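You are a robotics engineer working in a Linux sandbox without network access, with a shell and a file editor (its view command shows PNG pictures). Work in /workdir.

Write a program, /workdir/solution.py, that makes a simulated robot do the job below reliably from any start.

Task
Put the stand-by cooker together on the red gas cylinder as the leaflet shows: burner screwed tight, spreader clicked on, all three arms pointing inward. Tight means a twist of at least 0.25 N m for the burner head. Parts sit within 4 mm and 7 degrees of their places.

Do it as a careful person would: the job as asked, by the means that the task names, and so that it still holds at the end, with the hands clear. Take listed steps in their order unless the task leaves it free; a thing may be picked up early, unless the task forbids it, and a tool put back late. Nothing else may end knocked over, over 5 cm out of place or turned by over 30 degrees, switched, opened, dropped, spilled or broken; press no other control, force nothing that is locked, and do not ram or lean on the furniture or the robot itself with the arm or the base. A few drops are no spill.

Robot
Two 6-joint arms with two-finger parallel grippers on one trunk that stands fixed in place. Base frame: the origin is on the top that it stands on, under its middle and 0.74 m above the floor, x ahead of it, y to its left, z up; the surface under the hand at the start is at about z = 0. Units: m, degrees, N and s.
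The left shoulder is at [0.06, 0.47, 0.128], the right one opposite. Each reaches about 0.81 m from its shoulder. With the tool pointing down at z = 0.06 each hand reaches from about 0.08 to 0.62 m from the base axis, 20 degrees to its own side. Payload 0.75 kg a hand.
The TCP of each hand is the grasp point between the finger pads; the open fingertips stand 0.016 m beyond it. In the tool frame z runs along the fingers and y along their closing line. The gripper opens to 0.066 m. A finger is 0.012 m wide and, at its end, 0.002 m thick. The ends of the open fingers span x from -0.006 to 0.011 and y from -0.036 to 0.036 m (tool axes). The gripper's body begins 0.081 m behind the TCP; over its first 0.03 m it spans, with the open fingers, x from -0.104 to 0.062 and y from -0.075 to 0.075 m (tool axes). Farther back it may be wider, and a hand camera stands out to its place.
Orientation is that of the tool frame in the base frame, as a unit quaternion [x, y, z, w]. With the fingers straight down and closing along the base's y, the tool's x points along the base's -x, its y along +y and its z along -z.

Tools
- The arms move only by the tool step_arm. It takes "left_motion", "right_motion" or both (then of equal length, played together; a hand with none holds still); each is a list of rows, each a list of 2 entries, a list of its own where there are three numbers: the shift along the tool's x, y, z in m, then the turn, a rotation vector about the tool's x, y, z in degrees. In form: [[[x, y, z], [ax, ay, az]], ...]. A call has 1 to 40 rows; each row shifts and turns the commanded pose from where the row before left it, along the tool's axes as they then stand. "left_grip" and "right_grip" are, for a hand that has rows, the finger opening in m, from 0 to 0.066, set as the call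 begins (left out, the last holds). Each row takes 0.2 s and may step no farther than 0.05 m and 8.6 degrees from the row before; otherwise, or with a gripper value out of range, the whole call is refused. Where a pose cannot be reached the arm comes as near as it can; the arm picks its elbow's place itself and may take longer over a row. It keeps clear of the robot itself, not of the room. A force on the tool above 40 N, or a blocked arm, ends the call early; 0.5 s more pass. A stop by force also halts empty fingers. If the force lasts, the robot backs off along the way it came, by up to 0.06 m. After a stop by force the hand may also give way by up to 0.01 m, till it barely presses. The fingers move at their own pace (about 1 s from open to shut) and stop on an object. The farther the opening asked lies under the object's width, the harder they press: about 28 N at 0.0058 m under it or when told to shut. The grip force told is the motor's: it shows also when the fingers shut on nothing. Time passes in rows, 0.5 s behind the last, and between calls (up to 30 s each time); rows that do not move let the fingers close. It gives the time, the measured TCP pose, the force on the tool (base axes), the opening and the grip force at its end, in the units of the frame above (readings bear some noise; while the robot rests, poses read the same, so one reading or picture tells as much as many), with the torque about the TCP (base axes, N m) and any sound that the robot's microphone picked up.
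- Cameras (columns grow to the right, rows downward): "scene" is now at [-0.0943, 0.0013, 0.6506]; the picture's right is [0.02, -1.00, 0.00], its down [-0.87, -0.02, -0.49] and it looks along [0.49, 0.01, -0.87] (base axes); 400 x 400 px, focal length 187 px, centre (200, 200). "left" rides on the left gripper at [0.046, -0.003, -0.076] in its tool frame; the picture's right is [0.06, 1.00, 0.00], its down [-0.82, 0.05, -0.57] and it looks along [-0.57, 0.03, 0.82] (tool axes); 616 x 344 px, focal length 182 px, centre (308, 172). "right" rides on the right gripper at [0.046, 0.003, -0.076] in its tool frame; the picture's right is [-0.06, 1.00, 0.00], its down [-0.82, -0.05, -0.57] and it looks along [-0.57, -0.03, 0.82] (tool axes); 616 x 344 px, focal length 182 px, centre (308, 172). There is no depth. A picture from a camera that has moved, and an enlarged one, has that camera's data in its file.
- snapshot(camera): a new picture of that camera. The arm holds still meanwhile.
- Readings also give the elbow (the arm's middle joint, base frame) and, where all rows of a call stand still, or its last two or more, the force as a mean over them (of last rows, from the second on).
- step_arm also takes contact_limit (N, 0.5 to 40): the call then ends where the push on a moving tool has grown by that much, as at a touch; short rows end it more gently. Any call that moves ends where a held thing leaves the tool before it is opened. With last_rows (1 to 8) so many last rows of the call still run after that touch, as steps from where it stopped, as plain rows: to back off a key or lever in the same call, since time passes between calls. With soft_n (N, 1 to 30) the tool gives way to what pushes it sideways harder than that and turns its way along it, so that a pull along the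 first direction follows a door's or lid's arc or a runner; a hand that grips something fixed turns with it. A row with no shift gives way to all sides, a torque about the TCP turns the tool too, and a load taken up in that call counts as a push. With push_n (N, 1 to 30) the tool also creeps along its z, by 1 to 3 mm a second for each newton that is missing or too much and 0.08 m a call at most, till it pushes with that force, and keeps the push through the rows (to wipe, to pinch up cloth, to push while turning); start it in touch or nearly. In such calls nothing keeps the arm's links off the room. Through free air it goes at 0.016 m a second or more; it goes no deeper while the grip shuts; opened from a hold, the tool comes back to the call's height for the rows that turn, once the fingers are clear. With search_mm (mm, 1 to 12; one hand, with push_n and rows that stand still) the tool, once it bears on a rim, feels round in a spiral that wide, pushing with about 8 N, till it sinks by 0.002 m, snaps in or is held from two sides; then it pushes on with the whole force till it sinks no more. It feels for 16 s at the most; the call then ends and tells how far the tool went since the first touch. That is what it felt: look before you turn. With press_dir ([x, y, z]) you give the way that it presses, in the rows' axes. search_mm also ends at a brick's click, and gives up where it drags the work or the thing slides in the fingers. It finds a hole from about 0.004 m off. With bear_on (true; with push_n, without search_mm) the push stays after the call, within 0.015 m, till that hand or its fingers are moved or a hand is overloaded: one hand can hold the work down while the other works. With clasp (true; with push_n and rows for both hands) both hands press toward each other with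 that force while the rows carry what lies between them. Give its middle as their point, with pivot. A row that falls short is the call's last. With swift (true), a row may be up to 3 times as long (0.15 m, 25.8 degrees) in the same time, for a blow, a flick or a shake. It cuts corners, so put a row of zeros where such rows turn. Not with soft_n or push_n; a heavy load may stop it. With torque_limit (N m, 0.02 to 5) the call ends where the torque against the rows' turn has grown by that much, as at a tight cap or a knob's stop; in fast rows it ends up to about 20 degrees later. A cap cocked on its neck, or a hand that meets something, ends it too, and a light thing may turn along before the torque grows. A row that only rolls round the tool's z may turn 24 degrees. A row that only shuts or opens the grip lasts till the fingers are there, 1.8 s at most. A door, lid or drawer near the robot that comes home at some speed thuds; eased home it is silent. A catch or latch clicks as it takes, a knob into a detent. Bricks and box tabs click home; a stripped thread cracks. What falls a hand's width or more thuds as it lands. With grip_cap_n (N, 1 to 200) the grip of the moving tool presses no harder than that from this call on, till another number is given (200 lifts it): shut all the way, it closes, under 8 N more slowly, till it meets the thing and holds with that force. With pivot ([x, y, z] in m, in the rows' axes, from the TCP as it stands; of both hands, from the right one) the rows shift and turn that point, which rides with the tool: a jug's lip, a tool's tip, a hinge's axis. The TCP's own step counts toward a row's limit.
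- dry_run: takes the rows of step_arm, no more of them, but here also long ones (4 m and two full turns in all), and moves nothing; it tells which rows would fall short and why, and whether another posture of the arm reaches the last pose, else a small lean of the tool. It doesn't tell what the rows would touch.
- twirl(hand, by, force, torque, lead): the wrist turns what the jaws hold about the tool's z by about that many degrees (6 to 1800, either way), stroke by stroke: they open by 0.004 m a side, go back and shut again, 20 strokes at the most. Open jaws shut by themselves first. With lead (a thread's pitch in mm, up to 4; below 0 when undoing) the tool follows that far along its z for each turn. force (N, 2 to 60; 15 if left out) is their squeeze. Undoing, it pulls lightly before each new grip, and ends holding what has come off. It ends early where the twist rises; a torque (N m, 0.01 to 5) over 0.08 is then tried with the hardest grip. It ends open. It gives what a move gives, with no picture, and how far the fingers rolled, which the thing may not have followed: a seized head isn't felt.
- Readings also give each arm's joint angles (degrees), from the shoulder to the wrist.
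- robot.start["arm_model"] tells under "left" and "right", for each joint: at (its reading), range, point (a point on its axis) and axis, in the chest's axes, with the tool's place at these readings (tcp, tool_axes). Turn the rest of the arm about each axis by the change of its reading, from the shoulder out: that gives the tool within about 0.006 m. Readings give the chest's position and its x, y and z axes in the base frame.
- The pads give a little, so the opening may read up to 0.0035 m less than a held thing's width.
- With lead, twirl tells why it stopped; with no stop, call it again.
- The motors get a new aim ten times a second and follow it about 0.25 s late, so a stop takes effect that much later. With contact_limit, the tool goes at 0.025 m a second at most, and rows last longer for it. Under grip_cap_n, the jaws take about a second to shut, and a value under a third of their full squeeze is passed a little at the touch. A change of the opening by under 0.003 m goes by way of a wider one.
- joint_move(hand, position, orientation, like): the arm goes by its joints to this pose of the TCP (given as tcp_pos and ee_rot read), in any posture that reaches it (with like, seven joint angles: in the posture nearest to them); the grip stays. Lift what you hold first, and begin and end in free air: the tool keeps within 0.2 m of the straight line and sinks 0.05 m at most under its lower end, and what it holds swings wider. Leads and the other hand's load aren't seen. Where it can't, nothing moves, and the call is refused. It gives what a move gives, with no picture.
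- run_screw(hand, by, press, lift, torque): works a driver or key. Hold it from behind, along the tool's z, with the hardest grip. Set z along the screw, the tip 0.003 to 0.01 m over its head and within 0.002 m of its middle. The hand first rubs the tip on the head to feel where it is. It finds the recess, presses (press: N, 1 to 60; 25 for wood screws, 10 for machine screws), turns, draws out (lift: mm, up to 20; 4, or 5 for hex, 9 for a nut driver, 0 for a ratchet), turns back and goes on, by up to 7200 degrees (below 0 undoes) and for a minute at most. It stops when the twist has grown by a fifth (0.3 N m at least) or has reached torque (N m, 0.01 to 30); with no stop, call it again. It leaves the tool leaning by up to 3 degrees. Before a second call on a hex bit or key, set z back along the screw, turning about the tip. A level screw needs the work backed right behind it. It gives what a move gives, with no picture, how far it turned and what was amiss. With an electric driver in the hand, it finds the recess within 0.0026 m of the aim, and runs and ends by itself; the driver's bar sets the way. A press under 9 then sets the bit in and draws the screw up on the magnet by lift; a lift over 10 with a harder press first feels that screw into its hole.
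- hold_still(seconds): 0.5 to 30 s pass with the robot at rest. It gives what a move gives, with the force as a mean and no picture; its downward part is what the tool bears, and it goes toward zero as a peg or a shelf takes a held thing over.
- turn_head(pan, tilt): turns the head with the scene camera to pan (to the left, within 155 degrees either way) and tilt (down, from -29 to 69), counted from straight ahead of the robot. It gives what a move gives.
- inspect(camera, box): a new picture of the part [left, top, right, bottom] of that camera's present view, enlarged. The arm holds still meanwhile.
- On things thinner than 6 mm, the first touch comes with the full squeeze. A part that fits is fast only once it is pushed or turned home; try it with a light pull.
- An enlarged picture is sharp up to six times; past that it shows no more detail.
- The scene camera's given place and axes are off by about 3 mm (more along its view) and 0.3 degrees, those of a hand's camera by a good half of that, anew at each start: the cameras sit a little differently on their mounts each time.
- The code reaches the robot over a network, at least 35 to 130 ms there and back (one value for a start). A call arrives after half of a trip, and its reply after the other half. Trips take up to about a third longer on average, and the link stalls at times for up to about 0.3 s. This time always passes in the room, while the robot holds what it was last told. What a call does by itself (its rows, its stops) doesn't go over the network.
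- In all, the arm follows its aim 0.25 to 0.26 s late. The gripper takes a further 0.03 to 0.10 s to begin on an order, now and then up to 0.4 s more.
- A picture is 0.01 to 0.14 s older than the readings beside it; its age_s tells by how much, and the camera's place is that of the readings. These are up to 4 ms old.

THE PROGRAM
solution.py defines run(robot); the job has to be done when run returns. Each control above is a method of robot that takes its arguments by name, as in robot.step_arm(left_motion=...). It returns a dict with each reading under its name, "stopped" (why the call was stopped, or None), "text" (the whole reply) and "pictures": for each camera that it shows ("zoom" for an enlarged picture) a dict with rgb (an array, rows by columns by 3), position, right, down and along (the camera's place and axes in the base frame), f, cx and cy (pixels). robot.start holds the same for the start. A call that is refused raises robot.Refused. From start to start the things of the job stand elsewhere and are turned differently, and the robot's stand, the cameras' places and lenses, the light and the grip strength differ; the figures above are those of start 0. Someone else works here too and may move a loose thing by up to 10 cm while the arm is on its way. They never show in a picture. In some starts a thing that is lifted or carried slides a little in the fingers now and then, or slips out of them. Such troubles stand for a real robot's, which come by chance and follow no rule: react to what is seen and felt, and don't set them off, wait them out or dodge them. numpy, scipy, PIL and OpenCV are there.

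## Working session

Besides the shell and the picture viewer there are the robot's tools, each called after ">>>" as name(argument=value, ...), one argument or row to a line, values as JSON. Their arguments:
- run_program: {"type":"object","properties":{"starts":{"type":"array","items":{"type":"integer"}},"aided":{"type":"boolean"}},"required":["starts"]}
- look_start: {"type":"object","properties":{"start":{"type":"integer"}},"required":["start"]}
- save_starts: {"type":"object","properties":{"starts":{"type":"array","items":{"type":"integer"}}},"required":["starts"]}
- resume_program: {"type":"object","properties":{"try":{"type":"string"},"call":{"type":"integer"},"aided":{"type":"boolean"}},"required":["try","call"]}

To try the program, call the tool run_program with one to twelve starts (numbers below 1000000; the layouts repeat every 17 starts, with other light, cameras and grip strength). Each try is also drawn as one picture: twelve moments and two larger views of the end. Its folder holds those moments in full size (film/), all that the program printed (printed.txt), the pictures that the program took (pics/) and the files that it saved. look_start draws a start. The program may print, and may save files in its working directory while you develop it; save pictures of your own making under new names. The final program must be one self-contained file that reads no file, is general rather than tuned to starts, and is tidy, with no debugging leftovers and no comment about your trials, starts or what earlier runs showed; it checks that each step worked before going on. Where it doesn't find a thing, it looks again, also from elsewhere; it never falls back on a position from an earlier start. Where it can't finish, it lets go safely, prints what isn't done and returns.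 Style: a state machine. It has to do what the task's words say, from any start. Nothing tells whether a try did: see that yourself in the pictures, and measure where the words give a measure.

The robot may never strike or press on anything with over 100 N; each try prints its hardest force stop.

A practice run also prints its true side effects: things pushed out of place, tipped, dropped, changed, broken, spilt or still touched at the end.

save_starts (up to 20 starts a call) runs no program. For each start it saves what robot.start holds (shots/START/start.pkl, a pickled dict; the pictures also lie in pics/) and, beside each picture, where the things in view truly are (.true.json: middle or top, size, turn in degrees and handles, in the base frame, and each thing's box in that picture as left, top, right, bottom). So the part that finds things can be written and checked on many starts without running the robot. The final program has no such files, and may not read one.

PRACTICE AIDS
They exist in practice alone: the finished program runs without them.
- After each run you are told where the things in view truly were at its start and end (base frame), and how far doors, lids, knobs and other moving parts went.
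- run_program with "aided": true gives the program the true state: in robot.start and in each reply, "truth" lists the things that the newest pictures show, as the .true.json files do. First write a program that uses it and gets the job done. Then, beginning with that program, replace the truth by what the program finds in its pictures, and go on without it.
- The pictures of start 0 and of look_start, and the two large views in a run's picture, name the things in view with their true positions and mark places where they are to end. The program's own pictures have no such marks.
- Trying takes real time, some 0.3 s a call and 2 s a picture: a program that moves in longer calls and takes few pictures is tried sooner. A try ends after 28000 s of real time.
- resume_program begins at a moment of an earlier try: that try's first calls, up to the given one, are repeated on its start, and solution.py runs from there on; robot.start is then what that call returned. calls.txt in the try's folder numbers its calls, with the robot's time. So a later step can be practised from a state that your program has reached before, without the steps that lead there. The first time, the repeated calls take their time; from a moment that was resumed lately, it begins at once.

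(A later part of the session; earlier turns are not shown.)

>>> run_program(
  starts=[224,256,257,259,262,264,265,266,267,268,270,271],
  aided=true,
)

```text
start 224: the program ran to its end; ended at 1061 s after 527 calls; force stops 0; side effects: none; picture: runs/035_start224/film.png
truly, at the start (base frame, m): small gas cylinder middle [0.327, 0.007, 0.089], turned -90.0 degrees; wind shield middle [0.226, 0.198, 0.017], turned 177.0 degrees; pot support arm middle [0.224, -0.15, 0.073], turned -101.0 degrees; pot support arm middle [0.278, -0.16, 0.073], turned -101.0 degrees; pot support arm middle [0.332, -0.171, 0.073], turned -101.0 degrees; burner head middle [0.49, 0.219, 0.024], turned -25.0 degrees; flame spreader middle [0.388, 0.166, 0.014], turned -98.0 degrees; arm holder middle [0.277, -0.165, 0.026], turned -101.0 degrees; burner board middle [0.428, 0.16, 0.011], turned -98.0 degrees; fresh quail egg middle [0.3, -0.355, 0.023], turned 139.0 degrees; fresh quail egg middle [0.25, -0.355, 0.023], turned 127.0 degrees; fresh quail egg middle [0.3, -0.405, 0.023], turned -177.0 degrees; fresh quail egg middle [0.25, -0.405, 0.023], turned 49.0 degrees; pulp egg holder middle [0.275, -0.405, 0.007], turned -90.0 degrees; napkin middle [0.421, 0.357, 0.017], its own corners [[0.494, 0.447, 0.005], [0.331, 0.455, 0.005], [0.328, 0.26, 0.005], [0.521, 0.261, 0.032]], 43% lying open; fresh quail egg middle [0.3, -0.455, 0.023], turned -147.0 degrees
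truly, at the end (base frame, m): small gas cylinder middle [0.327, 0.007, 0.089], turned -90.0 degrees; wind shield middle [0.327, 0.007, 0.175], turned 104.0 degrees; pot support arm middle [0.381, 0.007, 0.185], turned 0.0 degrees; pot support arm middle [0.3, -0.04, 0.185], turned -120.0 degrees; pot support arm middle [0.3, 0.054, 0.185], turned 120.0 degrees; burner head middle [0.327, 0.007, 0.192], turned 67.0 degrees; flame spreader middle [0.327, 0.007, 0.223], turned -33.0 degrees; fresh quail egg middle [0.25, -0.455, 0.023], turned 5.0 degrees; fresh quail egg middle [0.25, -0.405, 0.023], turned 49.0 degrees; fresh quail egg middle [0.3, -0.455, 0.023], turned -147.0 degrees; fresh quail egg middle [0.25, -0.355, 0.023], turned 127.0 degrees; fresh quail egg middle [0.3, -0.405, 0.023], turned -177.0 degrees; fresh quail egg middle [0.3, -0.355, 0.023], turned 139.0 degrees; pulp egg holder middle [0.275, -0.405, 0.007], turned -90.0 degrees; egg rack base middle [0.34, -0.61, 0.016], turned -90.0 degrees; washing tray middle [0.423, 0.457, 0.02], turned -90.0 degrees
pick: the burner head is not where it was
lift: the pot support arm slid in the fingers
The cooker is put together.

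start 256: the program ran to its end; ended at 1044 s after 604 calls; force stops 0; side effects: none; picture: runs/035_start256/film.png
truly, at the start (base frame, m): small gas cylinder middle [0.351, 0.148, 0.089], turned 178.0 degrees; wind shield middle [0.106, 0.267, 0.017], turned -3.0 degrees; pot support arm middle [0.156, -0.04, 0.073], turned -124.0 degrees; pot support arm middle [0.202, -0.07, 0.073], turned -124.0 degrees; pot support arm middle [0.248, -0.101, 0.073], turned -124.0 degrees; burner head middle [0.099, 0.154, 0.032], turned 76.0 degrees; flame spreader middle [0.334, 0.359, 0.01], turned -150.0 degrees; arm holder middle [0.2, -0.074, 0.026], turned -124.0 degrees; fresh quail egg middle [0.25, -0.205, 0.023], turned 139.0 degrees; fresh quail egg middle [0.2, -0.205, 0.023], turned 127.0 degrees; fresh quail egg middle [0.25, -0.255, 0.023], turned -177.0 degrees; fresh quail egg middle [0.2, -0.255, 0.023], turned 49.0 degrees; burner board middle [0.371, 0.301, 0.011], turned -91.0 degrees; pulp egg holder middle [0.225, -0.255, 0.007], turned -90.0 degrees; upper egg tier middle [0.395, -0.245, 0.01], turned -90.0 degrees; fresh quail egg middle [0.25, -0.305, 0.023], turned -147.0 degrees
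truly, at the end (base frame, m): small gas cylinder middle [0.373, 0.088, 0.089], turned 177.0 degrees; wind shield middle [0.373, 0.088, 0.175], turned -116.0 degrees; pot support arm middle [0.421, 0.113, 0.185], turned 27.0 degrees; pot support arm middle [0.371, 0.034, 0.185], turned -93.0 degrees; pot support arm middle [0.327, 0.117, 0.185], turned 147.0 degrees; burner head middle [0.373, 0.088, 0.192], turned 126.0 degrees; flame spreader middle [0.373, 0.088, 0.223], turned 20.0 degrees; egg rack base middle [0.29, -0.46, 0.016], turned -90.0 degrees; fresh quail egg middle [0.2, -0.305, 0.023], turned 5.0 degrees; fresh quail egg middle [0.25, -0.305, 0.023], turned -147.0 degrees; napkin middle [0.371, 0.506, 0.017], its own corners [[0.444, 0.596, 0.005], [0.281, 0.604, 0.005], [0.278, 0.409, 0.005], [0.47, 0.409, 0.031]], 43% lying open; fresh quail egg middle [0.2, -0.255, 0.023], turned 49.0 degrees; fresh quail egg middle [0.25, -0.255, 0.023], turned -177.0 degrees; pulp egg holder middle [0.225, -0.255, 0.007], turned -90.0 degrees; washing tray middle [0.373, 0.605, 0.02], turned -90.0 degrees; fresh quail egg middle [0.2, -0.205, 0.023], turned 127.0 degrees
calibrate: the right hand could not be calibrated
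lift: the left hand was stopped: stopped in row 9 (left hand): the held thing left the tool; the commanded pose is now the measured one
The cooker is put together.

start 257: the program ran to its end; ended at 1663 s after 1024 calls; force stops 0; side effects: none; picture: runs/035_start257/film.png
truly, at the start (base frame, m): small gas cylinder middle [0.306, 0.08, 0.089], turned -99.0 degrees; wind shield middle [0.072, 0.161, 0.017], turned -173.0 degrees; pot support arm middle [0.298, -0.114, 0.073], turned -105.0 degrees; pot support arm middle [0.351, -0.128, 0.073], turned -105.0 degrees; pot support arm middle [0.404, -0.142, 0.073], turned -105.0 degrees; burner head middle [0.456, 0.311, 0.024], turned -7.0 degrees; flame spreader middle [0.248, 0.279, 0.006], turned 154.0 degrees; arm holder middle [0.35, -0.132, 0.026], turned -105.0 degrees; burner board middle [0.397, 0.249, 0.011], turned -90.0 degrees; fresh quail egg middle [0.25, -0.255, 0.023], turned 139.0 degrees; fresh quail egg middle [0.2, -0.255, 0.023], turned 127.0 degrees; fresh quail egg middle [0.25, -0.305, 0.023], turned -177.0 degrees; upper egg tier middle [0.395, -0.295, 0.01], turned -90.0 degrees; fresh quail egg middle [0.2, -0.305, 0.023], turned 49.0 degrees; pulp egg holder middle [0.225, -0.305, 0.007], turned -90.0 degrees; stand-by cooker leaflet middle [0.609, 0.096, 0.133], turned -91.0 degrees
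truly, at the end (base frame, m): small gas cylinder middle [0.305, 0.079, 0.089], turned -98.0 degrees; wind shield middle [0.305, 0.079, 0.175], turned 174.0 degrees; pot support arm middle [0.285, 0.129, 0.185], turned 112.0 degrees; pot support arm middle [0.369, 0.092, 0.147], turned 12.0 degrees; pot support arm middle [0.272, 0.036, 0.185], turned -128.0 degrees; burner head middle [0.305, 0.079, 0.192], turned 76.0 degrees; flame spreader middle [0.305, 0.079, 0.223], turned -163.0 degrees; fresh quail egg middle [0.2, -0.355, 0.023], turned 5.0 degrees; fresh quail egg middle [0.25, -0.355, 0.023], turned -147.0 degrees; egg rack base middle [0.29, -0.51, 0.016], turned -90.0 degrees; fresh quail egg middle [0.2, -0.305, 0.023], turned 49.0 degrees; fresh quail egg middle [0.25, -0.305, 0.023], turned -177.0 degrees; napkin middle [0.371, 0.458, 0.017], its own corners [[0.443, 0.549, 0.005], [0.281, 0.556, 0.005], [0.278, 0.361, 0.005], [0.471, 0.362, 0.031]], 43% lying open; pulp egg holder middle [0.225, -0.305, 0.007], turned -90.0 degrees; fresh quail egg middle [0.2, -0.255, 0.023], turned 127.0 degrees; fresh quail egg middle [0.25, -0.255, 0.023], turned 139.0 degrees
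pick: the wind shield is not where it was
mate: the pot support arm would not go in
check: the pot support arm is not where it was
choose: the pot support arm was not found
choose: no hand can take the pot support arm
choose: no hand can take the pot support arm
choose: no hand can take the pot support arm
choose: no hand can take the pot support arm
Not done: arm 3 in its socket

start 259: the program ran to its end; ended at 807 s after 434 calls; force stops 0; side effects: none; picture: runs/035_start259/film.png
truly, at the start (base frame, m): small gas cylinder middle [0.224, -0.033, 0.089], turned -82.0 degrees; wind shield middle [0.142, 0.211, 0.017], turned 163.0 degrees; pot support arm middle [0.323, -0.196, 0.073], turned -106.0 degrees; pot support arm middle [0.376, -0.211, 0.073], turned -106.0 degrees; pot support arm middle [0.429, -0.226, 0.073], turned -106.0 degrees; burner head middle [0.412, -0.104, 0.032], turned 8.0 degrees; flame spreader middle [0.357, 0.192, 0.014], turned -94.0 degrees; arm holder middle [0.375, -0.215, 0.026], turned -106.0 degrees; fresh quail egg middle [0.25, -0.355, 0.023], turned 139.0 degrees; burner board middle [0.396, 0.172, 0.011], turned -75.0 degrees; fresh quail egg middle [0.2, -0.355, 0.023], turned 127.0 degrees; fresh quail egg middle [0.25, -0.405, 0.023], turned -177.0 degrees; fresh quail egg middle [0.2, -0.405, 0.023], turned 49.0 degrees; upper egg tier middle [0.395, -0.395, 0.01], turned -90.0 degrees; pulp egg holder middle [0.225, -0.405, 0.007], turned -90.0 degrees; fresh quail egg middle [0.25, -0.455, 0.023], turned -147.0 degrees
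truly, at the end (base frame, m): small gas cylinder middle [0.221, -0.031, 0.089], turned -87.0 degrees; wind shield middle [0.221, -0.031, 0.175], turned 47.0 degrees; pot support arm middle [0.275, -0.028, 0.185], turned 3.0 degrees; pot support arm middle [0.197, -0.08, 0.185], turned -117.0 degrees; pot support arm middle [0.192, 0.015, 0.185], turned 123.0 degrees; burner head middle [0.221, -0.031, 0.192], turned -17.0 degrees; flame spreader middle [0.221, -0.031, 0.223], turned -171.0 degrees; fresh quail egg middle [0.2, -0.455, 0.023], turned 5.0 degrees; fresh quail egg middle [0.25, -0.455, 0.023], turned -147.0 degrees; fresh quail egg middle [0.2, -0.405, 0.023], turned 49.0 degrees; fresh quail egg middle [0.25, -0.405, 0.023], turned -177.0 degrees; fresh quail egg middle [0.2, -0.355, 0.023], turned 127.0 degrees; fresh quail egg middle [0.25, -0.355, 0.023], turned 139.0 degrees; pulp egg holder middle [0.225, -0.405, 0.007], turned -90.0 degrees; egg rack base middle [0.29, -0.61, 0.016], turned -90.0 degrees; washing tray middle [0.373, 0.455, 0.02], turned -90.0 degrees
The cooker is put together.

start 262: the program ran to its end; ended at 986 s after 508 calls; force stops 0; side effects: none; picture: runs/035_start262/film.png
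truly, at the start (base frame, m): small gas cylinder middle [0.266, 0.075, 0.089], turned -81.0 degrees; wind shield middle [0.229, 0.256, 0.017], turned -91.0 degrees; pot support arm middle [0.23, -0.12, 0.073], turned -74.0 degrees; pot support arm middle [0.283, -0.105, 0.073], turned -74.0 degrees; pot support arm middle [0.336, -0.091, 0.073], turned -74.0 degrees; burner head middle [0.437, 0.112, 0.032], turned 77.0 degrees; flame spreader middle [0.343, 0.281, 0.014], turned 171.0 degrees; arm holder middle [0.284, -0.11, 0.026], turned -74.0 degrees; fresh quail egg middle [0.25, -0.255, 0.023], turned 139.0 degrees; fresh quail egg middle [0.2, -0.255, 0.023], turned 127.0 degrees; burner board middle [0.403, 0.288, 0.011], turned -95.0 degrees; fresh quail egg middle [0.25, -0.305, 0.023], turned -177.0 degrees; fresh quail egg middle [0.2, -0.305, 0.023], turned 49.0 degrees; pulp egg holder middle [0.225, -0.305, 0.007], turned -90.0 degrees; upper egg tier middle [0.395, -0.295, 0.01], turned -90.0 degrees; stand-by cooker leaflet middle [0.602, 0.03, 0.133], turned -92.0 degrees
truly, at the end (base frame, m): small gas cylinder middle [0.266, 0.075, 0.089], turned -81.0 degrees; wind shield middle [0.267, 0.074, 0.175], turned -68.0 degrees; pot support arm middle [0.246, 0.025, 0.185], turned -111.0 degrees; pot support arm middle [0.32, 0.083, 0.185], turned 9.0 degrees; pot support arm middle [0.232, 0.117, 0.185], turned 129.0 degrees; burner head middle [0.266, 0.075, 0.192], turned -77.0 degrees; flame spreader middle [0.266, 0.075, 0.223], turned 30.0 degrees; fresh quail egg middle [0.2, -0.355, 0.023], turned 5.0 degrees; fresh quail egg middle [0.25, -0.355, 0.023], turned -147.0 degrees; egg rack base middle [0.29, -0.51, 0.016], turned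 -90.0 degrees; fresh quail egg middle [0.2, -0.305, 0.023], turned 49.0 degrees; fresh quail egg middle [0.25, -0.305, 0.023], turned -177.0 degrees; napkin middle [0.371, 0.456, 0.017], its own corners [[0.444, 0.546, 0.005], [0.281, 0.554, 0.005], [0.278, 0.359, 0.005], [0.47, 0.359, 0.031]], 43% lying open; pulp egg holder middle [0.225, -0.305, 0.007], turned -90.0 degrees; fresh quail egg middle [0.2, -0.255, 0.023], turned 127.0 degrees; fresh quail egg middle [0.25, -0.255, 0.023], turned 139.0 degrees
pick: the burner head is not where it was
lift: the pot support arm slid in the fingers
The cooker is put together.

start 264: the program ran to its end; ended at 935 s after 511 calls; force stops 0; side effects: none; picture: runs/035_start264/film.png
truly, at the start (base frame, m): small gas cylinder middle [0.304, 0.026, 0.089], turned -98.0 degrees; wind shield middle [0.185, 0.26, 0.017], turned 3.0 degrees; pot support arm middle [0.343, -0.166, 0.073], turned -99.0 degrees; pot support arm middle [0.398, -0.175, 0.073], turned -99.0 degrees; pot support arm middle [0.452, -0.183, 0.073], turned -99.0 degrees; burner head middle [0.542, 0.218, 0.032], turned -15.0 degrees; flame spreader middle [0.355, 0.2, 0.014], turned 137.0 degrees; arm holder middle [0.397, -0.179, 0.026], turned -99.0 degrees; fresh quail egg middle [0.3, -0.305, 0.023], turned 139.0 degrees; fresh quail egg middle [0.25, -0.305, 0.023], turned 127.0 degrees; fresh quail egg middle [0.3, -0.355, 0.023], turned -177.0 degrees; fresh quail egg middle [0.25, -0.355, 0.023], turned 49.0 degrees; pulp egg holder middle [0.275, -0.355, 0.007], turned -90.0 degrees; burner board middle [0.404, 0.226, 0.011], turned -97.0 degrees; fresh quail egg middle [0.3, -0.405, 0.023], turned -147.0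 degrees; fresh quail egg middle [0.25, -0.405, 0.023], turned 5.0 degrees
truly, at the end (base frame, m): small gas cylinder middle [0.309, 0.031, 0.089], turned -112.0 degrees; wind shield middle [0.309, 0.032, 0.175], turned -127.0 degrees; pot support arm middle [0.301, 0.085, 0.185], turned 98.0 degrees; pot support arm middle [0.36, 0.011, 0.185], turned -22.0 degrees; pot support arm middle [0.267, -0.003, 0.185], turned -142.0 degrees; burner head middle [0.309, 0.031, 0.192], turned -122.0 degrees; flame spreader middle [0.309, 0.031, 0.223], turned -65.0 degrees; fresh quail egg middle [0.25, -0.405, 0.023], turned 5.0 degrees; fresh quail egg middle [0.3, -0.405, 0.023], turned -147.0 degrees; fresh quail egg middle [0.25, -0.355, 0.023], turned 49.0 degrees; fresh quail egg middle [0.3, -0.355, 0.023], turned -177.0 degrees; fresh quail egg middle [0.25, -0.305, 0.023], turned 127.0 degrees; pulp egg holder middle [0.275, -0.355, 0.007], turned -90.0 degrees; fresh quail egg middle [0.3, -0.305, 0.023], turned 139.0 degrees; egg rack base middle [0.34, -0.56, 0.016], turned -90.0 degrees; napkin middle [0.421, 0.406, 0.017], its own corners [[0.494, 0.496, 0.005], [0.331, 0.504, 0.005], [0.328, 0.309, 0.005], [0.52, 0.309, 0.031]], 43% lying open
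screw: the burner head does not sit right
The cooker is put together.

start 265: the program ran to its end; ended at 1310 s after 751 calls; force stops 0; side effects: none; picture: runs/035_start265/film.png
truly, at the start (base frame, m): small gas cylinder middle [0.315, 0.174, 0.089], turned -98.0 degrees; wind shield middle [0.223, 0.402, 0.017], turned -100.0 degrees; pot support arm middle [0.287, -0.024, 0.073], turned -81.0 degrees; pot support arm middle [0.341, -0.015, 0.073], turned -81.0 degrees; pot support arm middle [0.395, -0.007, 0.073], turned -81.0 degrees; burner head middle [0.475, 0.12, 0.032], turned -13.0 degrees; flame spreader middle [0.473, 0.206, 0.006], turned 104.0 degrees; arm holder middle [0.342, -0.02, 0.026], turned -81.0 degrees; burner board middle [0.43, 0.352, 0.011], turned -90.0 degrees; fresh quail egg middle [0.3, -0.155, 0.023], turned 139.0 degrees; fresh quail egg middle [0.25, -0.155, 0.023], turned 127.0 degrees; fresh quail egg middle [0.3, -0.205, 0.023], turned -177.0 degrees; fresh quail egg middle [0.25, -0.205, 0.023], turned 49.0 degrees; napkin middle [0.421, 0.556, 0.017], its own corners [[0.494, 0.646, 0.005], [0.332, 0.653, 0.005], [0.328, 0.458, 0.005], [0.52, 0.459, 0.031]], 43% lying open; pulp egg holder middle [0.275, -0.205, 0.007], turned -90.0 degrees; fresh quail egg middle [0.3, -0.255, 0.023], turned -147.0 degrees
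truly, at the end (base frame, m): small gas cylinder middle [0.314, 0.174, 0.089], turned -99.0 degrees; wind shield middle [0.314, 0.175, 0.175], turned -155.0 degrees; pot support arm middle [0.36, -0.019, 0.04], turned 123.0 degrees; pot support arm middle [0.343, -0.024, 0.073], turned -79.0 degrees; pot support arm middle [0.396, -0.013, 0.073], turned -79.0 degrees; burner head middle [0.314, 0.174, 0.192], turned -132.0 degrees; flame spreader middle [0.314, 0.174, 0.223], turned 175.0 degrees; egg rack base middle [0.34, -0.41, 0.016], turned -90.0 degrees; fresh quail egg middle [0.25, -0.255, 0.023], turned 5.0 degrees; fresh quail egg middle [0.3, -0.255, 0.023], turned -147.0 degrees; napkin middle [0.421, 0.556, 0.017], its own corners [[0.494, 0.646, 0.005], [0.332, 0.653, 0.005], [0.328, 0.458, 0.005], [0.52, 0.459, 0.031]], 43% lying open; fresh quail egg middle [0.25, -0.205, 0.023], turned 49.0 degrees; fresh quail egg middle [0.3, -0.205, 0.023], turned -177.0 degrees; burner board middle [0.43, 0.352, 0.011], turned -90.0 degrees; pulp egg holder middle [0.275, -0.205, 0.007], turned -90.0 degrees; fresh quail egg middle [0.25, -0.155, 0.023], turned 127.0 degrees
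pick: the wind shield is not where it was
pick: the fingers did not get hold of the wind shield
lift: the holder came up with the arm
lift: the pot support arm slid in the fingers
lower: the cylinder is not where it was
mate: the cylinder is not where it was
mate: the cylinder is not where it was
mate: the cylinder is not where it was
carry: the right hand was stopped: stopped in row 23 (right hand): the held thing left the tool; the commanded pose is now the measured one
Not done: arm 1 in its socket, arm 2 in its socket, arm 3 in its socket

start 266: the program ran to its end; ended at 947 s after 542 calls; force stops 0; side effects: none; picture: runs/035_start266/film.png
truly, at the start (base frame, m): small gas cylinder middle [0.299, 0.106, 0.089], turned -89.0 degrees; wind shield middle [0.187, 0.292, 0.017], turned -147.0 degrees; pot support arm middle [0.255, -0.118, 0.073], turned -92.0 degrees; pot support arm middle [0.31, -0.12, 0.073], turned -92.0 degrees; pot support arm middle [0.365, -0.121, 0.073], turned -92.0 degrees; burner head middle [0.451, -0.051, 0.032], turned 121.0 degrees; flame spreader middle [0.448, 0.128, 0.006], turned -14.0 degrees; burner board middle [0.43, 0.252, 0.011], turned -90.0 degrees; egg rack base middle [0.34, -0.51, 0.016], turned -90.0 degrees; arm holder middle [0.31, -0.124, 0.026], turned -92.0 degrees; stand-by cooker leaflet middle [0.643, 0.026, 0.133], turned -92.0 degrees; boiling rack leaflet middle [0.659, -0.51, 0.133], turned -90.0 degrees; napkin middle [0.421, 0.456, 0.017], its own corners [[0.494, 0.546, 0.005], [0.332, 0.553, 0.005], [0.328, 0.358, 0.005], [0.52, 0.359, 0.031]], 43% lying open; fresh quail egg middle [0.3, -0.355, 0.023], turned -147.0 degrees; fresh quail egg middle [0.25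, -0.355, 0.023], turned 5.0 degrees
truly, at the end (base frame, m): small gas cylinder middle [0.298, 0.106, 0.089], turned -89.0 degrees; wind shield middle [0.298, 0.105, 0.175], turned 8.0 degrees; pot support arm middle [0.271, 0.153, 0.185], turned 121.0 degrees; pot support arm middle [0.352, 0.107, 0.185], turned 1.0 degrees; pot support arm middle [0.272, 0.059, 0.185], turned -119.0 degrees; burner head middle [0.298, 0.106, 0.192], turned 158.0 degrees; flame spreader middle [0.298, 0.106, 0.223], turned -3.0 degrees; fresh quail egg middle [0.25, -0.355, 0.023], turned 5.0 degrees; fresh quail egg middle [0.3, -0.355, 0.023], turned -147.0 degrees; fresh quail egg middle [0.25, -0.305, 0.023], turned 49.0 degrees; egg rack base middle [0.34, -0.51, 0.016], turned -90.0 degrees; fresh quail egg middle [0.3, -0.305, 0.023], turned -177.0 degrees; pulp egg holder middle [0.275, -0.305, 0.007], turned -90.0 degrees; fresh quail egg middle [0.25, -0.255, 0.023], turned 127.0 degrees; fresh quail egg middle [0.3, -0.255, 0.023], turned 139.0 degrees; napkin middle [0.421, 0.456, 0.017], its own corners [[0.494, 0.546, 0.005], [0.332, 0.553, 0.005], [0.328, 0.358, 0.005], [0.52, 0.359, 0.031]], 43% lying open
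lift: the holder came up with the arm
The cooker is put together.

start 267: the program ran to its end; ended at 1010 s after 502 calls; force stops 0; side effects: none; picture: runs/035_start267/film.png
truly, at the start (base frame, m): small gas cylinder middle [0.248, 0.035, 0.089], turned -103.0 degrees; wind shield middle [0.141, 0.235, 0.017], turned 13.0 degrees; pot support arm middle [0.207, -0.154, 0.073], turned -80.0 degrees; pot support arm middle [0.261, -0.145, 0.073], turned -80.0 degrees; pot support arm middle [0.315, -0.136, 0.073], turned -80.0 degrees; burner head middle [0.413, -0.122, 0.032], turned 138.0 degrees; flame spreader middle [0.381, 0.254, 0.012], turned 96.0 degrees; arm holder middle [0.262, -0.149, 0.026], turned -80.0 degrees; burner board middle [0.348, 0.21, 0.011], turned -98.0 degrees; fresh quail egg middle [0.25, -0.305, 0.023], turned 139.0 degrees; fresh quail egg middle [0.2, -0.305, 0.023], turned 127.0 degrees; fresh quail egg middle [0.25, -0.355, 0.023], turned -177.0 degrees; upper egg tier middle [0.395, -0.345, 0.01], turned -90.0 degrees; fresh quail egg middle [0.2, -0.355, 0.023], turned 49.0 degrees; stand-by cooker leaflet middle [0.586, 0.062, 0.133], turned -90.0 degrees; pulp egg holder middle [0.225, -0.355, 0.007], turned -90.0 degrees
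truly, at the end (base frame, m): small gas cylinder middle [0.248, 0.037, 0.089], turned -110.0 degrees; wind shield middle [0.248, 0.036, 0.175], turned -144.0 degrees; pot support arm middle [0.299, 0.018, 0.185], turned -20.0 degrees; pot support arm middle [0.206, 0.002, 0.185], turned -140.0 degrees; pot support arm middle [0.239, 0.09, 0.185], turned 100.0 degrees; burner head middle [0.248, 0.037, 0.192], turned -65.0 degrees; flame spreader middle [0.248, 0.037, 0.223], turned -74.0 degrees; fresh quail egg middle [0.2, -0.405, 0.023], turned 5.0 degrees; fresh quail egg middle [0.25, -0.405, 0.023], turned -147.0 degrees; fresh quail egg middle [0.2, -0.355, 0.023], turned 49.0 degrees; fresh quail egg middle [0.25, -0.355, 0.023], turned -177.0 degrees; fresh quail egg middle [0.2, -0.305, 0.023], turned 127.0 degrees; pulp egg holder middle [0.225, -0.355, 0.007], turned -90.0 degrees; fresh quail egg middle [0.25, -0.305, 0.023], turned 139.0 degrees; egg rack base middle [0.29, -0.56, 0.016], turned -90.0 degrees; napkin middle [0.371, 0.406, 0.017], its own corners [[0.444, 0.496, 0.005], [0.281, 0.504, 0.005], [0.278, 0.309, 0.005], [0.47, 0.309, 0.031]], 43% lying open
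pick: the burner head is not where it was
lay: the burner head has to be taken anew
The cooker is put together.

start 268: the program ran to its end; ended at 924 s after 500 calls; force stops 0; side effects: none; picture: runs/035_start268/film.png
truly, at the start (base frame, m): small gas cylinder middle [0.342, 0.11, 0.089], turned -90.0 degrees; wind shield middle [0.127, 0.121, 0.017], turned -46.0 degrees; pot support arm middle [0.302, -0.09, 0.073], turned -83.0 degrees; pot support arm middle [0.357, -0.083, 0.073], turned -83.0 degrees; pot support arm middle [0.411, -0.076, 0.073], turned -83.0 degrees; burner head middle [0.482, 0.224, 0.032], turned -95.0 degrees; flame spreader middle [0.346, 0.309, 0.014], turned 13.0 degrees; arm holder middle [0.357, -0.087, 0.026], turned -83.0 degrees; fresh quail egg middle [0.25, -0.205, 0.023], turned 127.0 degrees; fresh quail egg middle [0.3, -0.205, 0.023], turned 139.0 degrees; fresh quail egg middle [0.25, -0.255, 0.023], turned 49.0 degrees; fresh quail egg middle [0.3, -0.255, 0.023], turned -177.0 degrees; pulp egg holder middle [0.275, -0.255, 0.007], turned -90.0 degrees; fresh quail egg middle [0.25, -0.305, 0.023], turned 5.0 degrees; fresh quail egg middle [0.3, -0.305, 0.023], turned -147.0 degrees; burner board middle [0.408, 0.323, 0.011], turned -109.0 degrees
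truly, at the end (base frame, m): small gas cylinder middle [0.335, 0.11, 0.089], turned -95.0 degrees; wind shield middle [0.336, 0.111, 0.175], turned -110.0 degrees; pot support arm middle [0.313, 0.159, 0.185], turned 115.0 degrees; pot support arm middle [0.389, 0.105, 0.185], turned -5.0 degrees; pot support arm middle [0.304, 0.066, 0.185], turned -125.0 degrees; burner head middle [0.335, 0.11, 0.192], turned 147.0 degrees; flame spreader middle [0.335, 0.11, 0.223], turned 108.0 degrees; fresh quail egg middle [0.25, -0.305, 0.023], turned 5.0 degrees; egg rack base middle [0.34, -0.46, 0.016], turned -90.0 degrees; fresh quail egg middle [0.3, -0.305, 0.023], turned -147.0 degrees; fresh quail egg middle [0.25, -0.255, 0.023], turned 49.0 degrees; fresh quail egg middle [0.3, -0.255, 0.023], turned -177.0 degrees; pulp egg holder middle [0.275, -0.255, 0.007], turned -90.0 degrees; napkin middle [0.421, 0.506, 0.017], its own corners [[0.494, 0.596, 0.005], [0.331, 0.604, 0.005], [0.328, 0.409, 0.005], [0.52, 0.409, 0.031]], 43% lying open; fresh quail egg middle [0.25, -0.205, 0.023], turned 127.0 degrees; fresh quail egg middle [0.3, -0.205, 0.023], turned 139.0 degrees
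lift: the holder came up with the arm
The cooker is put together.

start 270: the program ran to its end; ended at 960 s after 584 calls; force stops 0; side effects: none; picture: runs/035_start270/film.png
truly, at the start (base frame, m): small gas cylinder middle [0.227, 0.068, 0.089], turned -91.0 degrees; wind shield middle [0.102, 0.261, 0.017], turned -86.0 degrees; pot support arm middle [0.122, -0.119, 0.073], turned -89.0 degrees; pot support arm middle [0.177, -0.118, 0.073], turned -89.0 degrees; pot support arm middle [0.232, -0.117, 0.073], turned -89.0 degrees; burner head middle [0.375, 0.171, 0.032], turned 52.0 degrees; flame spreader middle [0.277, 0.246, 0.014], turned 105.0 degrees; burner board middle [0.344, 0.231, 0.011], turned -87.0 degrees; arm holder middle [0.177, -0.122, 0.026], turned -89.0 degrees; stand-by cooker leaflet middle [0.537, 0.095, 0.133], turned -90.0 degrees; fresh quail egg middle [0.2, -0.255, 0.023], turned 139.0 degrees; fresh quail egg middle [0.15, -0.255, 0.023], turned 127.0 degrees; fresh quail egg middle [0.2, -0.305, 0.023], turned -177.0 degrees; upper egg tier middle [0.345, -0.295, 0.01], turned -90.0 degrees; fresh quail egg middle [0.15, -0.305, 0.023], turned 49.0 degrees; pulp egg holder middle [0.175, -0.305, 0.007], turned -90.0 degrees
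truly, at the end (base frame, m): small gas cylinder middle [0.225, 0.069, 0.089], turned -92.0 degrees; wind shield middle [0.224, 0.068, 0.175], turned 96.0 degrees; pot support arm middle [0.279, 0.067, 0.185], turned -2.0 degrees; pot support arm middle [0.197, 0.023, 0.185], turned -122.0 degrees; pot support arm middle [0.2, 0.117, 0.185], turned 118.0 degrees; burner head middle [0.225, 0.069, 0.192], turned 28.0 degrees; flame spreader middle [0.225, 0.069, 0.223], turned 22.0 degrees; fresh quail egg middle [0.2, -0.355, 0.023], turned -147.0 degrees; egg rack base middle [0.24, -0.51, 0.016], turned -90.0 degrees; fresh quail egg middle [0.15, -0.355, 0.023], turned 5.0 degrees; napkin middle [0.321, 0.456, 0.017], its own corners [[0.394, 0.546, 0.005], [0.231, 0.554, 0.005], [0.228, 0.359, 0.005], [0.42, 0.359, 0.031]], 43% lying open; fresh quail egg middle [0.2, -0.305, 0.023], turned -177.0 degrees; fresh quail egg middle [0.15, -0.305, 0.023], turned 49.0 degrees; pulp egg holder middle [0.175, -0.305, 0.007], turned -90.0 degrees; washing tray middle [0.323, 0.555, 0.02], turned -90.0 degrees; fresh quail egg middle [0.2, -0.255, 0.023], turned 139.0 degrees
The cooker is put together.

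start 271: the program ran to its end; ended at 837 s after 454 calls; force stops 0; side effects: none; picture: runs/035_start271/film.png
truly, at the start (base frame, m): small gas cylinder middle [0.271, 0.018, 0.089], turned -90.0 degrees; wind shield middle [0.148, 0.206, 0.017], turned 168.0 degrees; pot support arm middle [0.288, -0.179, 0.073], turned -98.0 degrees; pot support arm middle [0.343, -0.187, 0.073], turned -98.0 degrees; pot support arm middle [0.397, -0.195, 0.073], turned -98.0 degrees; burner head middle [0.478, -0.029, 0.032], turned 42.0 degrees; flame spreader middle [0.423, 0.207, 0.014], turned -121.0 degrees; arm holder middle [0.342, -0.191, 0.026], turned -98.0 degrees; fresh quail egg middle [0.3, -0.305, 0.023], turned 139.0 degrees; fresh quail egg middle [0.25, -0.305, 0.023], turned 127.0 degrees; fresh quail egg middle [0.3, -0.355, 0.023], turned -177.0 degrees; fresh quail egg middle [0.25, -0.355, 0.023], turned 49.0 degrees; pulp egg holder middle [0.275, -0.355, 0.007], turned -90.0 degrees; fresh quail egg middle [0.3, -0.405, 0.023], turned -147.0 degrees; upper egg tier middle [0.445, -0.345, 0.01], turned -90.0 degrees; fresh quail egg middle [0.25, -0.405, 0.023], turned 5.0 degrees
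truly, at the end (base frame, m): small gas cylinder middle [0.271, 0.02, 0.089], turned -93.0 degrees; wind shield middle [0.272, 0.019, 0.175], turned 161.0 degrees; pot support arm middle [0.326, 0.017, 0.185], turned -3.0 degrees; pot support arm middle [0.247, 0.068, 0.185], turned 117.0 degrees; pot support arm middle [0.242, -0.026, 0.185], turned -123.0 degrees; burner head middle [0.271, 0.02, 0.192], turned 38.0 degrees; flame spreader middle [0.271, 0.02, 0.223], turned -85.0 degrees; fresh quail egg middle [0.25, -0.405, 0.023], turned 5.0 degrees; fresh quail egg middle [0.3, -0.405, 0.023], turned -147.0 degrees; fresh quail egg middle [0.25, -0.355, 0.023], turned 49.0 degrees; fresh quail egg middle [0.3, -0.355, 0.023], turned -177.0 degrees; fresh quail egg middle [0.25, -0.305, 0.023], turned 127.0 degrees; pulp egg holder middle [0.275, -0.355, 0.007], turned -90.0 degrees; egg rack base middle [0.34, -0.56, 0.016], turned -90.0 degrees; fresh quail egg middle [0.3, -0.305, 0.023], turned 139.0 degrees; napkin middle [0.421, 0.406, 0.017], its own corners [[0.494, 0.496, 0.005], [0.332, 0.503, 0.005], [0.328, 0.308, 0.005], [0.52, 0.309, 0.031]], 43% lying open
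pick: the wind shield is not where it was
The cooker is put together.
```

```bash
cd /workdir; grep -E '^!!|^END' runs/035_*/log.txt | cut -c1-200; cat dev/lg.sh
```

```text
runs/035_start224/log.txt:!! pick Lost('the burner head is not where it was')
runs/035_start224/log.txt:!! lift Setback('the pot support arm slid in the fingers')
runs/035_start224/log.txt:END [] {'burner head on the stud': 1, 'arm 3 in its socket': 1} real=1800 calls=527
runs/035_start256/log.txt:!! calibrate Setback('the right hand could not be calibrated')
runs/035_start256/log.txt:!! lift Setback('the left hand was stopped: stopped in row 9 (left hand): the held thing left the tool; the commanded pose is now the measured one')
runs/035_start256/log.txt:END [] {'wind shield on the stud': 1, 'burner head on the stud': 1} real=1812 calls=604
runs/035_start257/log.txt:!! pick Lost('the wind shield is not where it was')
runs/035_start257/log.txt:!! mate Setback('the pot support arm would not go in')
runs/035_start257/log.txt:!! check Lost('the pot support arm is not where it was')
runs/035_start257/log.txt:!! search Setback('the pot support arm was not found')
runs/035_start257/log.txt:!! choose Setback('the pot support arm was not found')
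runs/035_start257/log.txt:!! choose Setback('no hand can take the pot support arm')
runs/035_start257/log.txt:!! choose Setback('no hand can take the pot support arm')
runs/035_start257/log.txt:!! choose Setback('no hand can take the pot support arm')
runs/035_start257/log.txt:!! choose Setback('no hand can take the pot support arm')
runs/035_start257/log.txt:END ['arm 3 in its socket'] {'wind shield on the stud': 1, 'arm 3 in its socket': 7} real=2582 calls=1024
runs/035_start259/log.txt:END [] {} real=1475 calls=434
runs/035_start262/log.txt:!! pick Lost('the burner head is not where it was')
runs/035_start262/log.txt:!! lift Setback('the pot support arm slid in the fingers')
runs/035_start262/log.txt:END [] {'burner head on the stud': 1, 'arm 1 in its socket': 1} real=1769 calls=508
runs/035_start264/log.txt:!! screw Setback('the burner head does not sit right')
runs/035_start264/log.txt:END [] {'burner head screwed tight': 1} real=1636 calls=511
runs/035_start265/log.txt:!! pick Lost('the wind shield is not where it was')
runs/035_start265/log.txt:!! pick Setback('the fingers did not get hold of the wind shield')
runs/035_start265/log.txt:!! lift Setback('the holder came up with the arm')
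runs/035_start265/log.txt:!! lift Setback('the pot support arm slid in the fingers')
runs/035_start265/log.txt:!! lower Lost('the cylinder is not where it was')
runs/035_start265/log.txt:!! mate Lost('the cylinder is not where it was')
runs/035_start265/log.txt:!! mate Lost('the cylinder is not where it was')
runs/035_start265/log.txt:!! mate Lost('the cylinder is not where it was')
runs/035_start265/log.txt:!! carry Setback('the right hand was stopped: stopped in row 23 (right hand): the held thing left the tool; the commanded pose is now the measured one')
runs/035_start265/log.txt:END ['arm 1 in its socket', 'arm 2 in its socket', 'arm 3 in its socket'] {'wind shield on the stud': 2, 'arm 1 in its socket': 7} real=2100 calls=751
runs/035_start266/log.txt:!! lift Setback('the holder came up with the arm')
runs/035_start266/log.txt:END [] {'arm 1 in its socket': 1} real=1673 calls=542
runs/035_start267/log.txt:!! pick Lost('the burner head is not where it was')
runs/035_start267/log.txt:!! lay Laid('the burner head has to be taken anew')
runs/035_start267/log.txt:END [] {'burner head on the stud': 2} real=1799 calls=502
runs/035_start268/log.txt:!! lift Setback('the holder came up with the arm')
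runs/035_start268/log.txt:END [] {'arm 1 in its socket': 1} real=1629 calls=500
runs/035_start270/log.txt:END [] {} real=1727 calls=584
runs/035_start271/log.txt:!! pick Lost('the wind shield is not where it was')
runs/035_start271/log.txt:END [] {'wind shield on the stud': 1} real=1555 calls=454
#!/bin/bash
# lg.sh RUN FROMCALL TOCALL [grep -v pattern]
awk -v a=$2 -v b=$3 '{ if (match($0,/#[0-9]+/)) n=substr($0,RSTART+1,RLENGTH-1)+0; if (n>=a && n<=b) print }' /workdir/runs/$1*/log.txt | grep -Ev "${4:-^ +J |sweep|spot}" | sed -E 's/ +/ /g; s/\[ /[/g; s/ \]/]/g' | cut -c1-${W:-170}
```

```bash
cd /workdir; grep -E '^==|^!!' runs/035_start257/log.txt | cut -c1-190 | sed -n '30,110p'
```

```text
== wind #173 t=378 real=733
== wind #181 t=406 real=760
== tighten #182 t=412 real=769
== choose #190 t=421 real=795
== pick #190 t=421 real=796 left flame spreader grasp[   4.1    0.    20.8   -0.  -170.    -0. ] place[ 0.  0.  0.  0.  0. 80.]
== lift #199 t=441 real=810
== carry #201 t=444 real=815
== mate #205 t=454 real=835 left flame spreader grasp[   4.1    0.    20.8   -0.  -170.    -0. ] place[ 0.  0.  0.  0.  0. 80.]
== click #214 t=462 real=848
== release #215 t=466 real=853
== check #217 t=470 real=856
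== choose #219 t=470 real=865
== pick #219 t=470 real=868 right pot support arm grasp[  0.   0.  66.   0. 160.   0.] place[-37.5 -65.    0.    0.    0.   60. ]
== lift #229 t=495 real=887
== carry #235 t=507 real=918
== mate #239 t=518 real=942 right pot support arm grasp[  0.   0.  66.   0. 160.   0.] place[-37.5 -65.    0.    0.    0.   60. ]
== lower #268 t=550 real=986
== release #274 t=556 real=999
== check #276 t=561 real=1003
== choose #278 t=561 real=1024
== pick #278 t=561 real=1027 left pot support arm grasp[ -0.    4.5  71.6  97.5  97.5 -45.5] place[-37.5  65.    0.    0.    0.  -60. ]
== lift #287 t=588 real=1047
== carry #293 t=600 real=1080
== mate #297 t=616 real=1113 left pot support arm grasp[ -0.    4.5  71.6  97.5  97.5 -45.5] place[-37.5  65.    0.    0.    0.  -60. ]
== lower #311 t=632 real=1137
== release #320 t=641 real=1155
== check #322 t=645 real=1158
== choose #324 t=645 real=1175
== pick #324 t=645 real=1176 right pot support arm grasp[ -0.    5.2  71.3 102.8 102.8 -39.5] place[ 75.   0.   0.   0.   0. 180.]
== lift #333 t=671 real=1196
== carry #339 t=682 real=1232
== mate #343 t=694 real=1259 right pot support arm grasp[ -0.    5.2  71.3 102.8 102.8 -39.5] place[ 75.   0.   0.   0.   0. 180.]
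!! mate Setback('the pot support arm would not go in')
== recover #653 t=1042 real=1773
== survey #654 t=1046 real=1777
== calibrate #663 t=1050 real=1794
== choose #663 t=1050 real=1794
== carry #663 t=1050 real=1794
== mate #667 t=1068 real=1809 right pot support arm grasp[ -0.    5.2  71.3 102.8 102.8 -39.5] place[ 75.   0.   0.   0.   0. 180.]
== lower #898 t=1323 real=2117
== release #904 t=1329 real=2126
== check #906 t=1333 real=2130
!! check Lost('the pot support arm is not where it was')
== recover #908 t=1333 real=2138
== survey #910 t=1342 real=2141
== calibrate #927 t=1347 real=2197
== choose #927 t=1347 real=2197
== search #927 t=1347 real=2197
!! search Setback('the pot support arm was not found')
!! choose Setback('the pot support arm was not found')
== recover #947 t=1458 real=2290
== survey #949 t=1468 real=2296
== calibrate #966 t=1471 real=2347
== choose #966 t=1471 real=2347
== search #966 t=1471 real=2347
!! choose Setback('no hand can take the pot support arm')
== recover #980 t=1553 real=2418
== survey #982 t=1565 real=2421
== calibrate #997 t=1568 real=2472
== choose #997 t=1568 real=2472
!! choose Setback('no hand can take the pot support arm')
== recover #997 t=1568 real=2472
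== survey #997 t=1568 real=2472
== calibrate #1010 t=1568 real=2524
== choose #1010 t=1568 real=2524
!! choose Setback('no hand can take the pot support arm')
== recover #1010 t=1568 real=2525
== survey #1010 t=1568 real=2525
== calibrate #1024 t=1568 real=2582
== choose #1024 t=1568 real=2582
!! choose Setback('no hand can take the pot support arm')
== give_up #1024 t=1568 real=2582
== recover #1024 t=1568 real=2582
```

```bash
cd /workdir; W=190 dev/lg.sh 035_start257 324 400 | head -130
```

```text
== choose #324 t=645 real=1175
== pick #324 t=645 real=1176 right pot support arm grasp[-0. 5.2 71.3 102.8 102.8 -39.5] place[75. 0. 0. 0. 0. 180.]
 #325 l step28 t=658 p=[202.4 461.6 334.2] F=[2.3 -0.5 2.6] tw=-0.04 r=4.6 w=17.0 
 #326 r step19 {'right_grip': 0.021} t=662 p=[303.5 -133.8 131.6] F=[0.8 1.8 2.9] tw=-0.01 r=106.6 w=21.0 
 sight arm holder [345.8 -143.9 2.9 -0.5 0.1 75.1] moved [-1.7 -0.3 0.6] v093
 #328 r step5 t=664 p=[303.7 -132.6 132.9] F=[-1. -6.1 -1.3] tw=0.03 r=106.6 w=21.0 
 #329 r step10 t=667 p=[326.6 -138.3 103.8] F=[0.4 1.5 2.5] tw=0.01 r=107.8 w=21.0 
 refine ['arm [0.3 -0.1 -0.5 0. -0.3 -0.]'] ho68 ar91 v094
 #331 r step8 t=669 p=[339.7 -142.9 88.] F=[0.3 2. 2.9] tw=-0.04 r=109.4 w=21.0 
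 refine ['arm [-0. 0.2 0.1 -0.1 -0.2 0.]'] ho74 ar90 v095
 #333 r step1 {'right_grip': 0} t=671 p=[339.7 -143. 87.] F=[-1.2 -1.1 3.8] tw=-0.02 r=109.4 w=9.4 
== lift #333 t=671 real=1196
 #334 r step6 t=672 p=[339.4 -143.3 96.7] F=[0.5 1.9 -5.] tw=0.04 r=107.8 w=9.4 
 gauge 0.77 [-1.8 -0. -0.9 -0. 0.5 -0.] -> [-1.8 -0. -1. -0.2 1.1 0.2] v096
 hoisted False
 #336 r step7 t=677 p=[339.8 -143.8 115.2] F=[0.7 0.3 -5.8] tw=0.03 r=105.2 w=9.4 
 gauge 0.8 [-1.8 -0. -1. -0.2 1.1 0.2] -> [-1.8 -0. -1.1 -0.3 1.9 0.3] v097
 hoisted False
 #338 r step8 t=682 p=[339. -143.3 146.2] F=[0.7 0.1 -5.3] tw=0.03 r=101.0 w=9.4 
 gauge 0.91 [-1.8 -0. -1.1 -0.3 1.9 0.3] -> [-1.8 -0. -1.3 -0.4 2.8 0.3] v098
 hoisted False
== carry #339 t=682 real=1232
 #340 r step20 t=690 p=[381.7 63. 247.5] F=[-6.3 -7. -2.8] tw=0.05 r=-35.6 w=9.4 
 sight cylinder [307.3 78.3 0.3 -0.3 0. -7.3] moved [-1. -4.8 0.5] v099
 #342 r step5 t=694 p=[379.6 63.4 249.3] F=[-8. -10. -4.8] tw=0.05 r=-36.6 w=9.4 
 gauge 0.88 [-1.8 -0. -1.3 -0.4 2.8 0.3] -> [-2.2 -0.1 -0.8 -0.3 1.9 0.3] v100
== mate #343 t=694 real=1259 right pot support arm grasp[-0. 5.2 71.3 102.8 102.8 -39.5] place[75. 0. 0. 0. 0. 180.]
 #344 r step7 t=698 p=[380.2 63.2 231.4] F=[5.6 6.8 3.] tw=0.01 r=-38.0 w=9.4 
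 refine ['pot [0. -0. -0. 0. -0. 0.]', 'cyli [-0.4 0.3 -0.5 -0.1 -0.1 -0.]'] ar90 sh75 he64 sp64 ar37 so91 v101
 LOOK [0.1 1.3 162.3] tilt [0.3 -0. 0.5]
 #347 r step4 t=701 p=[381.1 63.4 227.4] F=[2.9 2.4 2.8] tw=0.06 r=-38.4 w=9.4 
 #348 r step4 t=702 p=[379.7 63. 225.2] F=[3.6 5.4 -2.7] tw=-0.03 r=-39.0 w=9.4 
 #349 r step5 t=704 p=[379.1 63.2 226.5] F=[6.2 8.7 0.4] tw=0.07 r=-39.4 w=9.4 
 #350 r step4 t=705 p=[379.3 63. 230.2] F=[3.7 3.5 -2.] tw=0.03 r=-39.8 w=9.4 
 #351 r step4 t=706 p=[379.5 63.3 227.9] F=[4.2 5.5 1.3] tw=-0.03 r=-40.2 w=9.4 
 #352 r step4 t=708 p=[378.4 62.5 228.4] F=[9.6 11.6 1.5] tw=0.06 r=-41.0 w=9.4 
 refine ['pot [0. 0.3 -0.2 -0. -0. -0.]', 'cyli [0. -0. -0. -0. -0. -0.]'] ar95 cy16 sh69 he60 sp57 ar71 so88 v102
 LOOK [0. 1.6 159.2] tilt [-0.5 1.6 1.8]
 #355 r step4 t=710 p=[378.5 63. 226.4] F=[5.9 5.9 1.2] tw=0.07 r=-41.5 w=9.4 
 #356 r step4 t=711 p=[377. 62.6 226.1] F=[3.9 5. -3.2] tw=-0.02 r=-41.8 w=9.4 
 #357 r step4 t=713 p=[376.9 62.7 226.7] F=[9.2 9.6 2.] tw=0.04 r=-41.9 w=9.4 
 #358 r step4 t=714 p=[377.2 63.2 228.2] F=[8.2 11.1 1.4] tw=0.06 r=-42.0 w=9.4 
 refine ['pot [0. 0.5 -0.2 -0. -0. 0.]', 'cyli [-0.2 -0.2 -0.3 -0. 0. -0.]'] ar86 cy17 sh69 he60 sp54 ar72 so90 v103
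 LOOK [-0.1 0.5 159.2] tilt [-1.2 2.7 2.2]
 #361 r step7 t=717 p=[377.3 63. 227.9] F=[-0.4 -2.6 5.8] tw=0.05 r=-42.5 w=9.4 
 refine ['pot [0. 0.4 -0.1 -0. -0. -0.]', 'cyli [-0. -0.1 0. -0. -0. -0.]'] ar95 cy16 sh69 he64 sp53 ar73 so90 v104
 LOOK [-0.1 0.8 158.6] tilt [-1.4 2.5 2.4]
 #364 r step6 t=719 p=[375.9 62.2 231.7] F=[-3.4 -4.6 -5.3] tw=0.00 r=-42.9 w=9.4 
 gauge 0.83 [-1.1 -0.1 -1.2 -0.4 1.9 0.3] -> [-1. -0. -1.7 -0.4 3.3 0.3] v105
 #366 r step6 t=722 p=[381.1 64.2 230.5] F=[-7.4 -8.3 -4.8] tw=0.01 r=-38.2 w=9.4 
 refine ['pot [0.1 0.5 -0.3 -0. -0.1 -0.]', 'cyli [0.4 -0.3 0.4 -0. -0. -0.]'] ar89 cy14 sh75 he66 sp63 ar34 so89 v106
 LOOK [-0.5 2.4 160.7] tilt [0.7 -0. 0.1]
 #369 r step4 t=725 p=[378.9 66.3 230.9] F=[2.4 2.6 1.2] tw=-0.03 r=-38.4 w=9.4 
 #370 r step4 t=726 p=[380.5 65.4 230.9] F=[1.2 1.6 0.4] tw=0.05 r=-38.5 w=9.4 
 #371 r step4 t=727 p=[381. 65.6 230.7] F=[-0.5 -0.7 -1.8] tw=0.04 r=-38.6 w=9.4 
 #372 r step4 t=729 p=[380.8 65.7 230.3] F=[3.2 3.9 2.1] tw=0.02 r=-38.7 w=9.4 
 #373 r step4 t=730 p=[380.8 65.7 230.2] F=[3.3 5. 2.] tw=0.05 r=-38.7 w=9.4 
 #374 r step4 t=731 p=[380.4 65.7 228.7] F=[4.8 5.9 1.8] tw=0.04 r=-38.8 w=9.4 
 refine ['pot [-0. 0.2 -0.1 0. 0. 0.]', 'cyli [-0.3 0. 0.1 -0. -0. -0.]'] ar90 cy14 sh78 he64 sp67 ar27 so91 v107
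 LOOK [-0.3 1. 158.7] tilt [0.3 0.1 0.3]
 #377 r step4 t=734 p=[379.8 66. 228.8] F=[8.9 11.4 2.1] tw=0.03 r=-39.1 w=9.4 
 #378 r step4 t=735 p=[379.6 65.9 229.1] F=[5.6 8. -0.1] tw=0.05 r=-39.3 w=9.4 
 #379 r step4 t=736 p=[379.9 66.1 228.7] F=[2. 4.4 0.] tw=0.05 r=-39.5 w=9.4 
 #380 r step4 t=738 p=[379.6 65.6 230.1] F=[7.5 7.2 0.3] tw=-0.02 r=-39.5 w=9.4 
 #381 r step4 t=739 p=[378.7 66.3 229.] F=[5.7 7.4 2.7] tw=-0.08 r=-39.6 w=9.4 
 #382 r step4 t=740 p=[379. 66.6 228.7] F=[7.5 10. 5.3] tw=0.05 r=-39.7 w=9.4 
 refine ['pot [-0.1 0.3 -0.1 0. 0.1 0.]', 'cyli [0.1 -0.2 -0. -0. 0. -0.]'] ar81 cy16 sh78 he64 sp64 ar34 so89 v108
 LOOK [0.3 -0.3 158.7] tilt [-0.2 1.1 0.7]
 #385 r step4 t=742 p=[378.5 66. 229.5] F=[7.7 10.3 0.2] tw=0.06 r=-39.9 w=9.4 
 #386 r step4 t=744 p=[378. 66. 228.7] F=[5.5 7.4 2.9] tw=0.06 r=-40.0 w=9.4 
 #387 r step4 t=745 p=[377.7 65.3 229.5] F=[6.8 8. -0.1] tw=-0.01 r=-40.1 w=9.4 
 #388 r step4 t=747 p=[378. 65.4 228.7] F=[7.5 9.5 4.6] tw=0.06 r=-40.5 w=9.4 
 #389 r step4 t=748 p=[377.6 65.2 228.6] F=[3.3 4.8 -2.5] tw=0.03 r=-40.6 w=9.4 
 #390 r step4 t=750 p=[378.2 64.8 230.8] F=[8.2 9.5 -0.2] tw=-0.01 r=-40.6 w=9.4 
 refine ['pot [0. -0.2 0.2 0.1 -0. 0.]', 'cyli [0.2 0. -0.2 -0. -0. -0.]'] ar83 cy16 sh76 he65 sp65 ar56 so89 v109
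 LOOK [0.2 0.9 161.2] tilt [-0.6 1.8 1.]
 #393 r step4 t=752 p=[378.1 64.7 230.4] F=[4.4 3.2 0.1] tw=-0.03 r=-40.8 w=9.4 
 #394 r step4 t=753 p=[378.4 64.8 230.2] F=[4.5 7.2 1.7] tw=0.00 r=-41.2 w=9.4 
 #395 r step4 t=754 p=[378.5 64.6 228.7] F=[6.2 9.2 3.8] tw=0.04 r=-41.0 w=9.4 
 #396 r step4 t=756 p=[378.5 64.9 228.7] F=[5.6 6.3 3.2] tw=-0.02 r=-41.2 w=9.4 
 #397 r step4 t=757 p=[378.5 64.9 228.7] F=[5.7 7. 4.4] tw=0.01 r=-41.2 w=9.4 
 #398 r step4 t=758 p=[378.5 64.9 228.7] F=[5.4 6.2 3.7] tw=0.06 r=-41.4 w=9.4 
 refine ['pot [0.1 0.4 -0.2 0. -0.1 -0.]', 'cyli [-0.2 0. 0.3 -0. -0. -0.]'] ar85 cy16 sh75 he62 sp65 ar52 so90 v110
 LOOK [-0.5 0.7 158.6] tilt [-1. 2. 1.]
```

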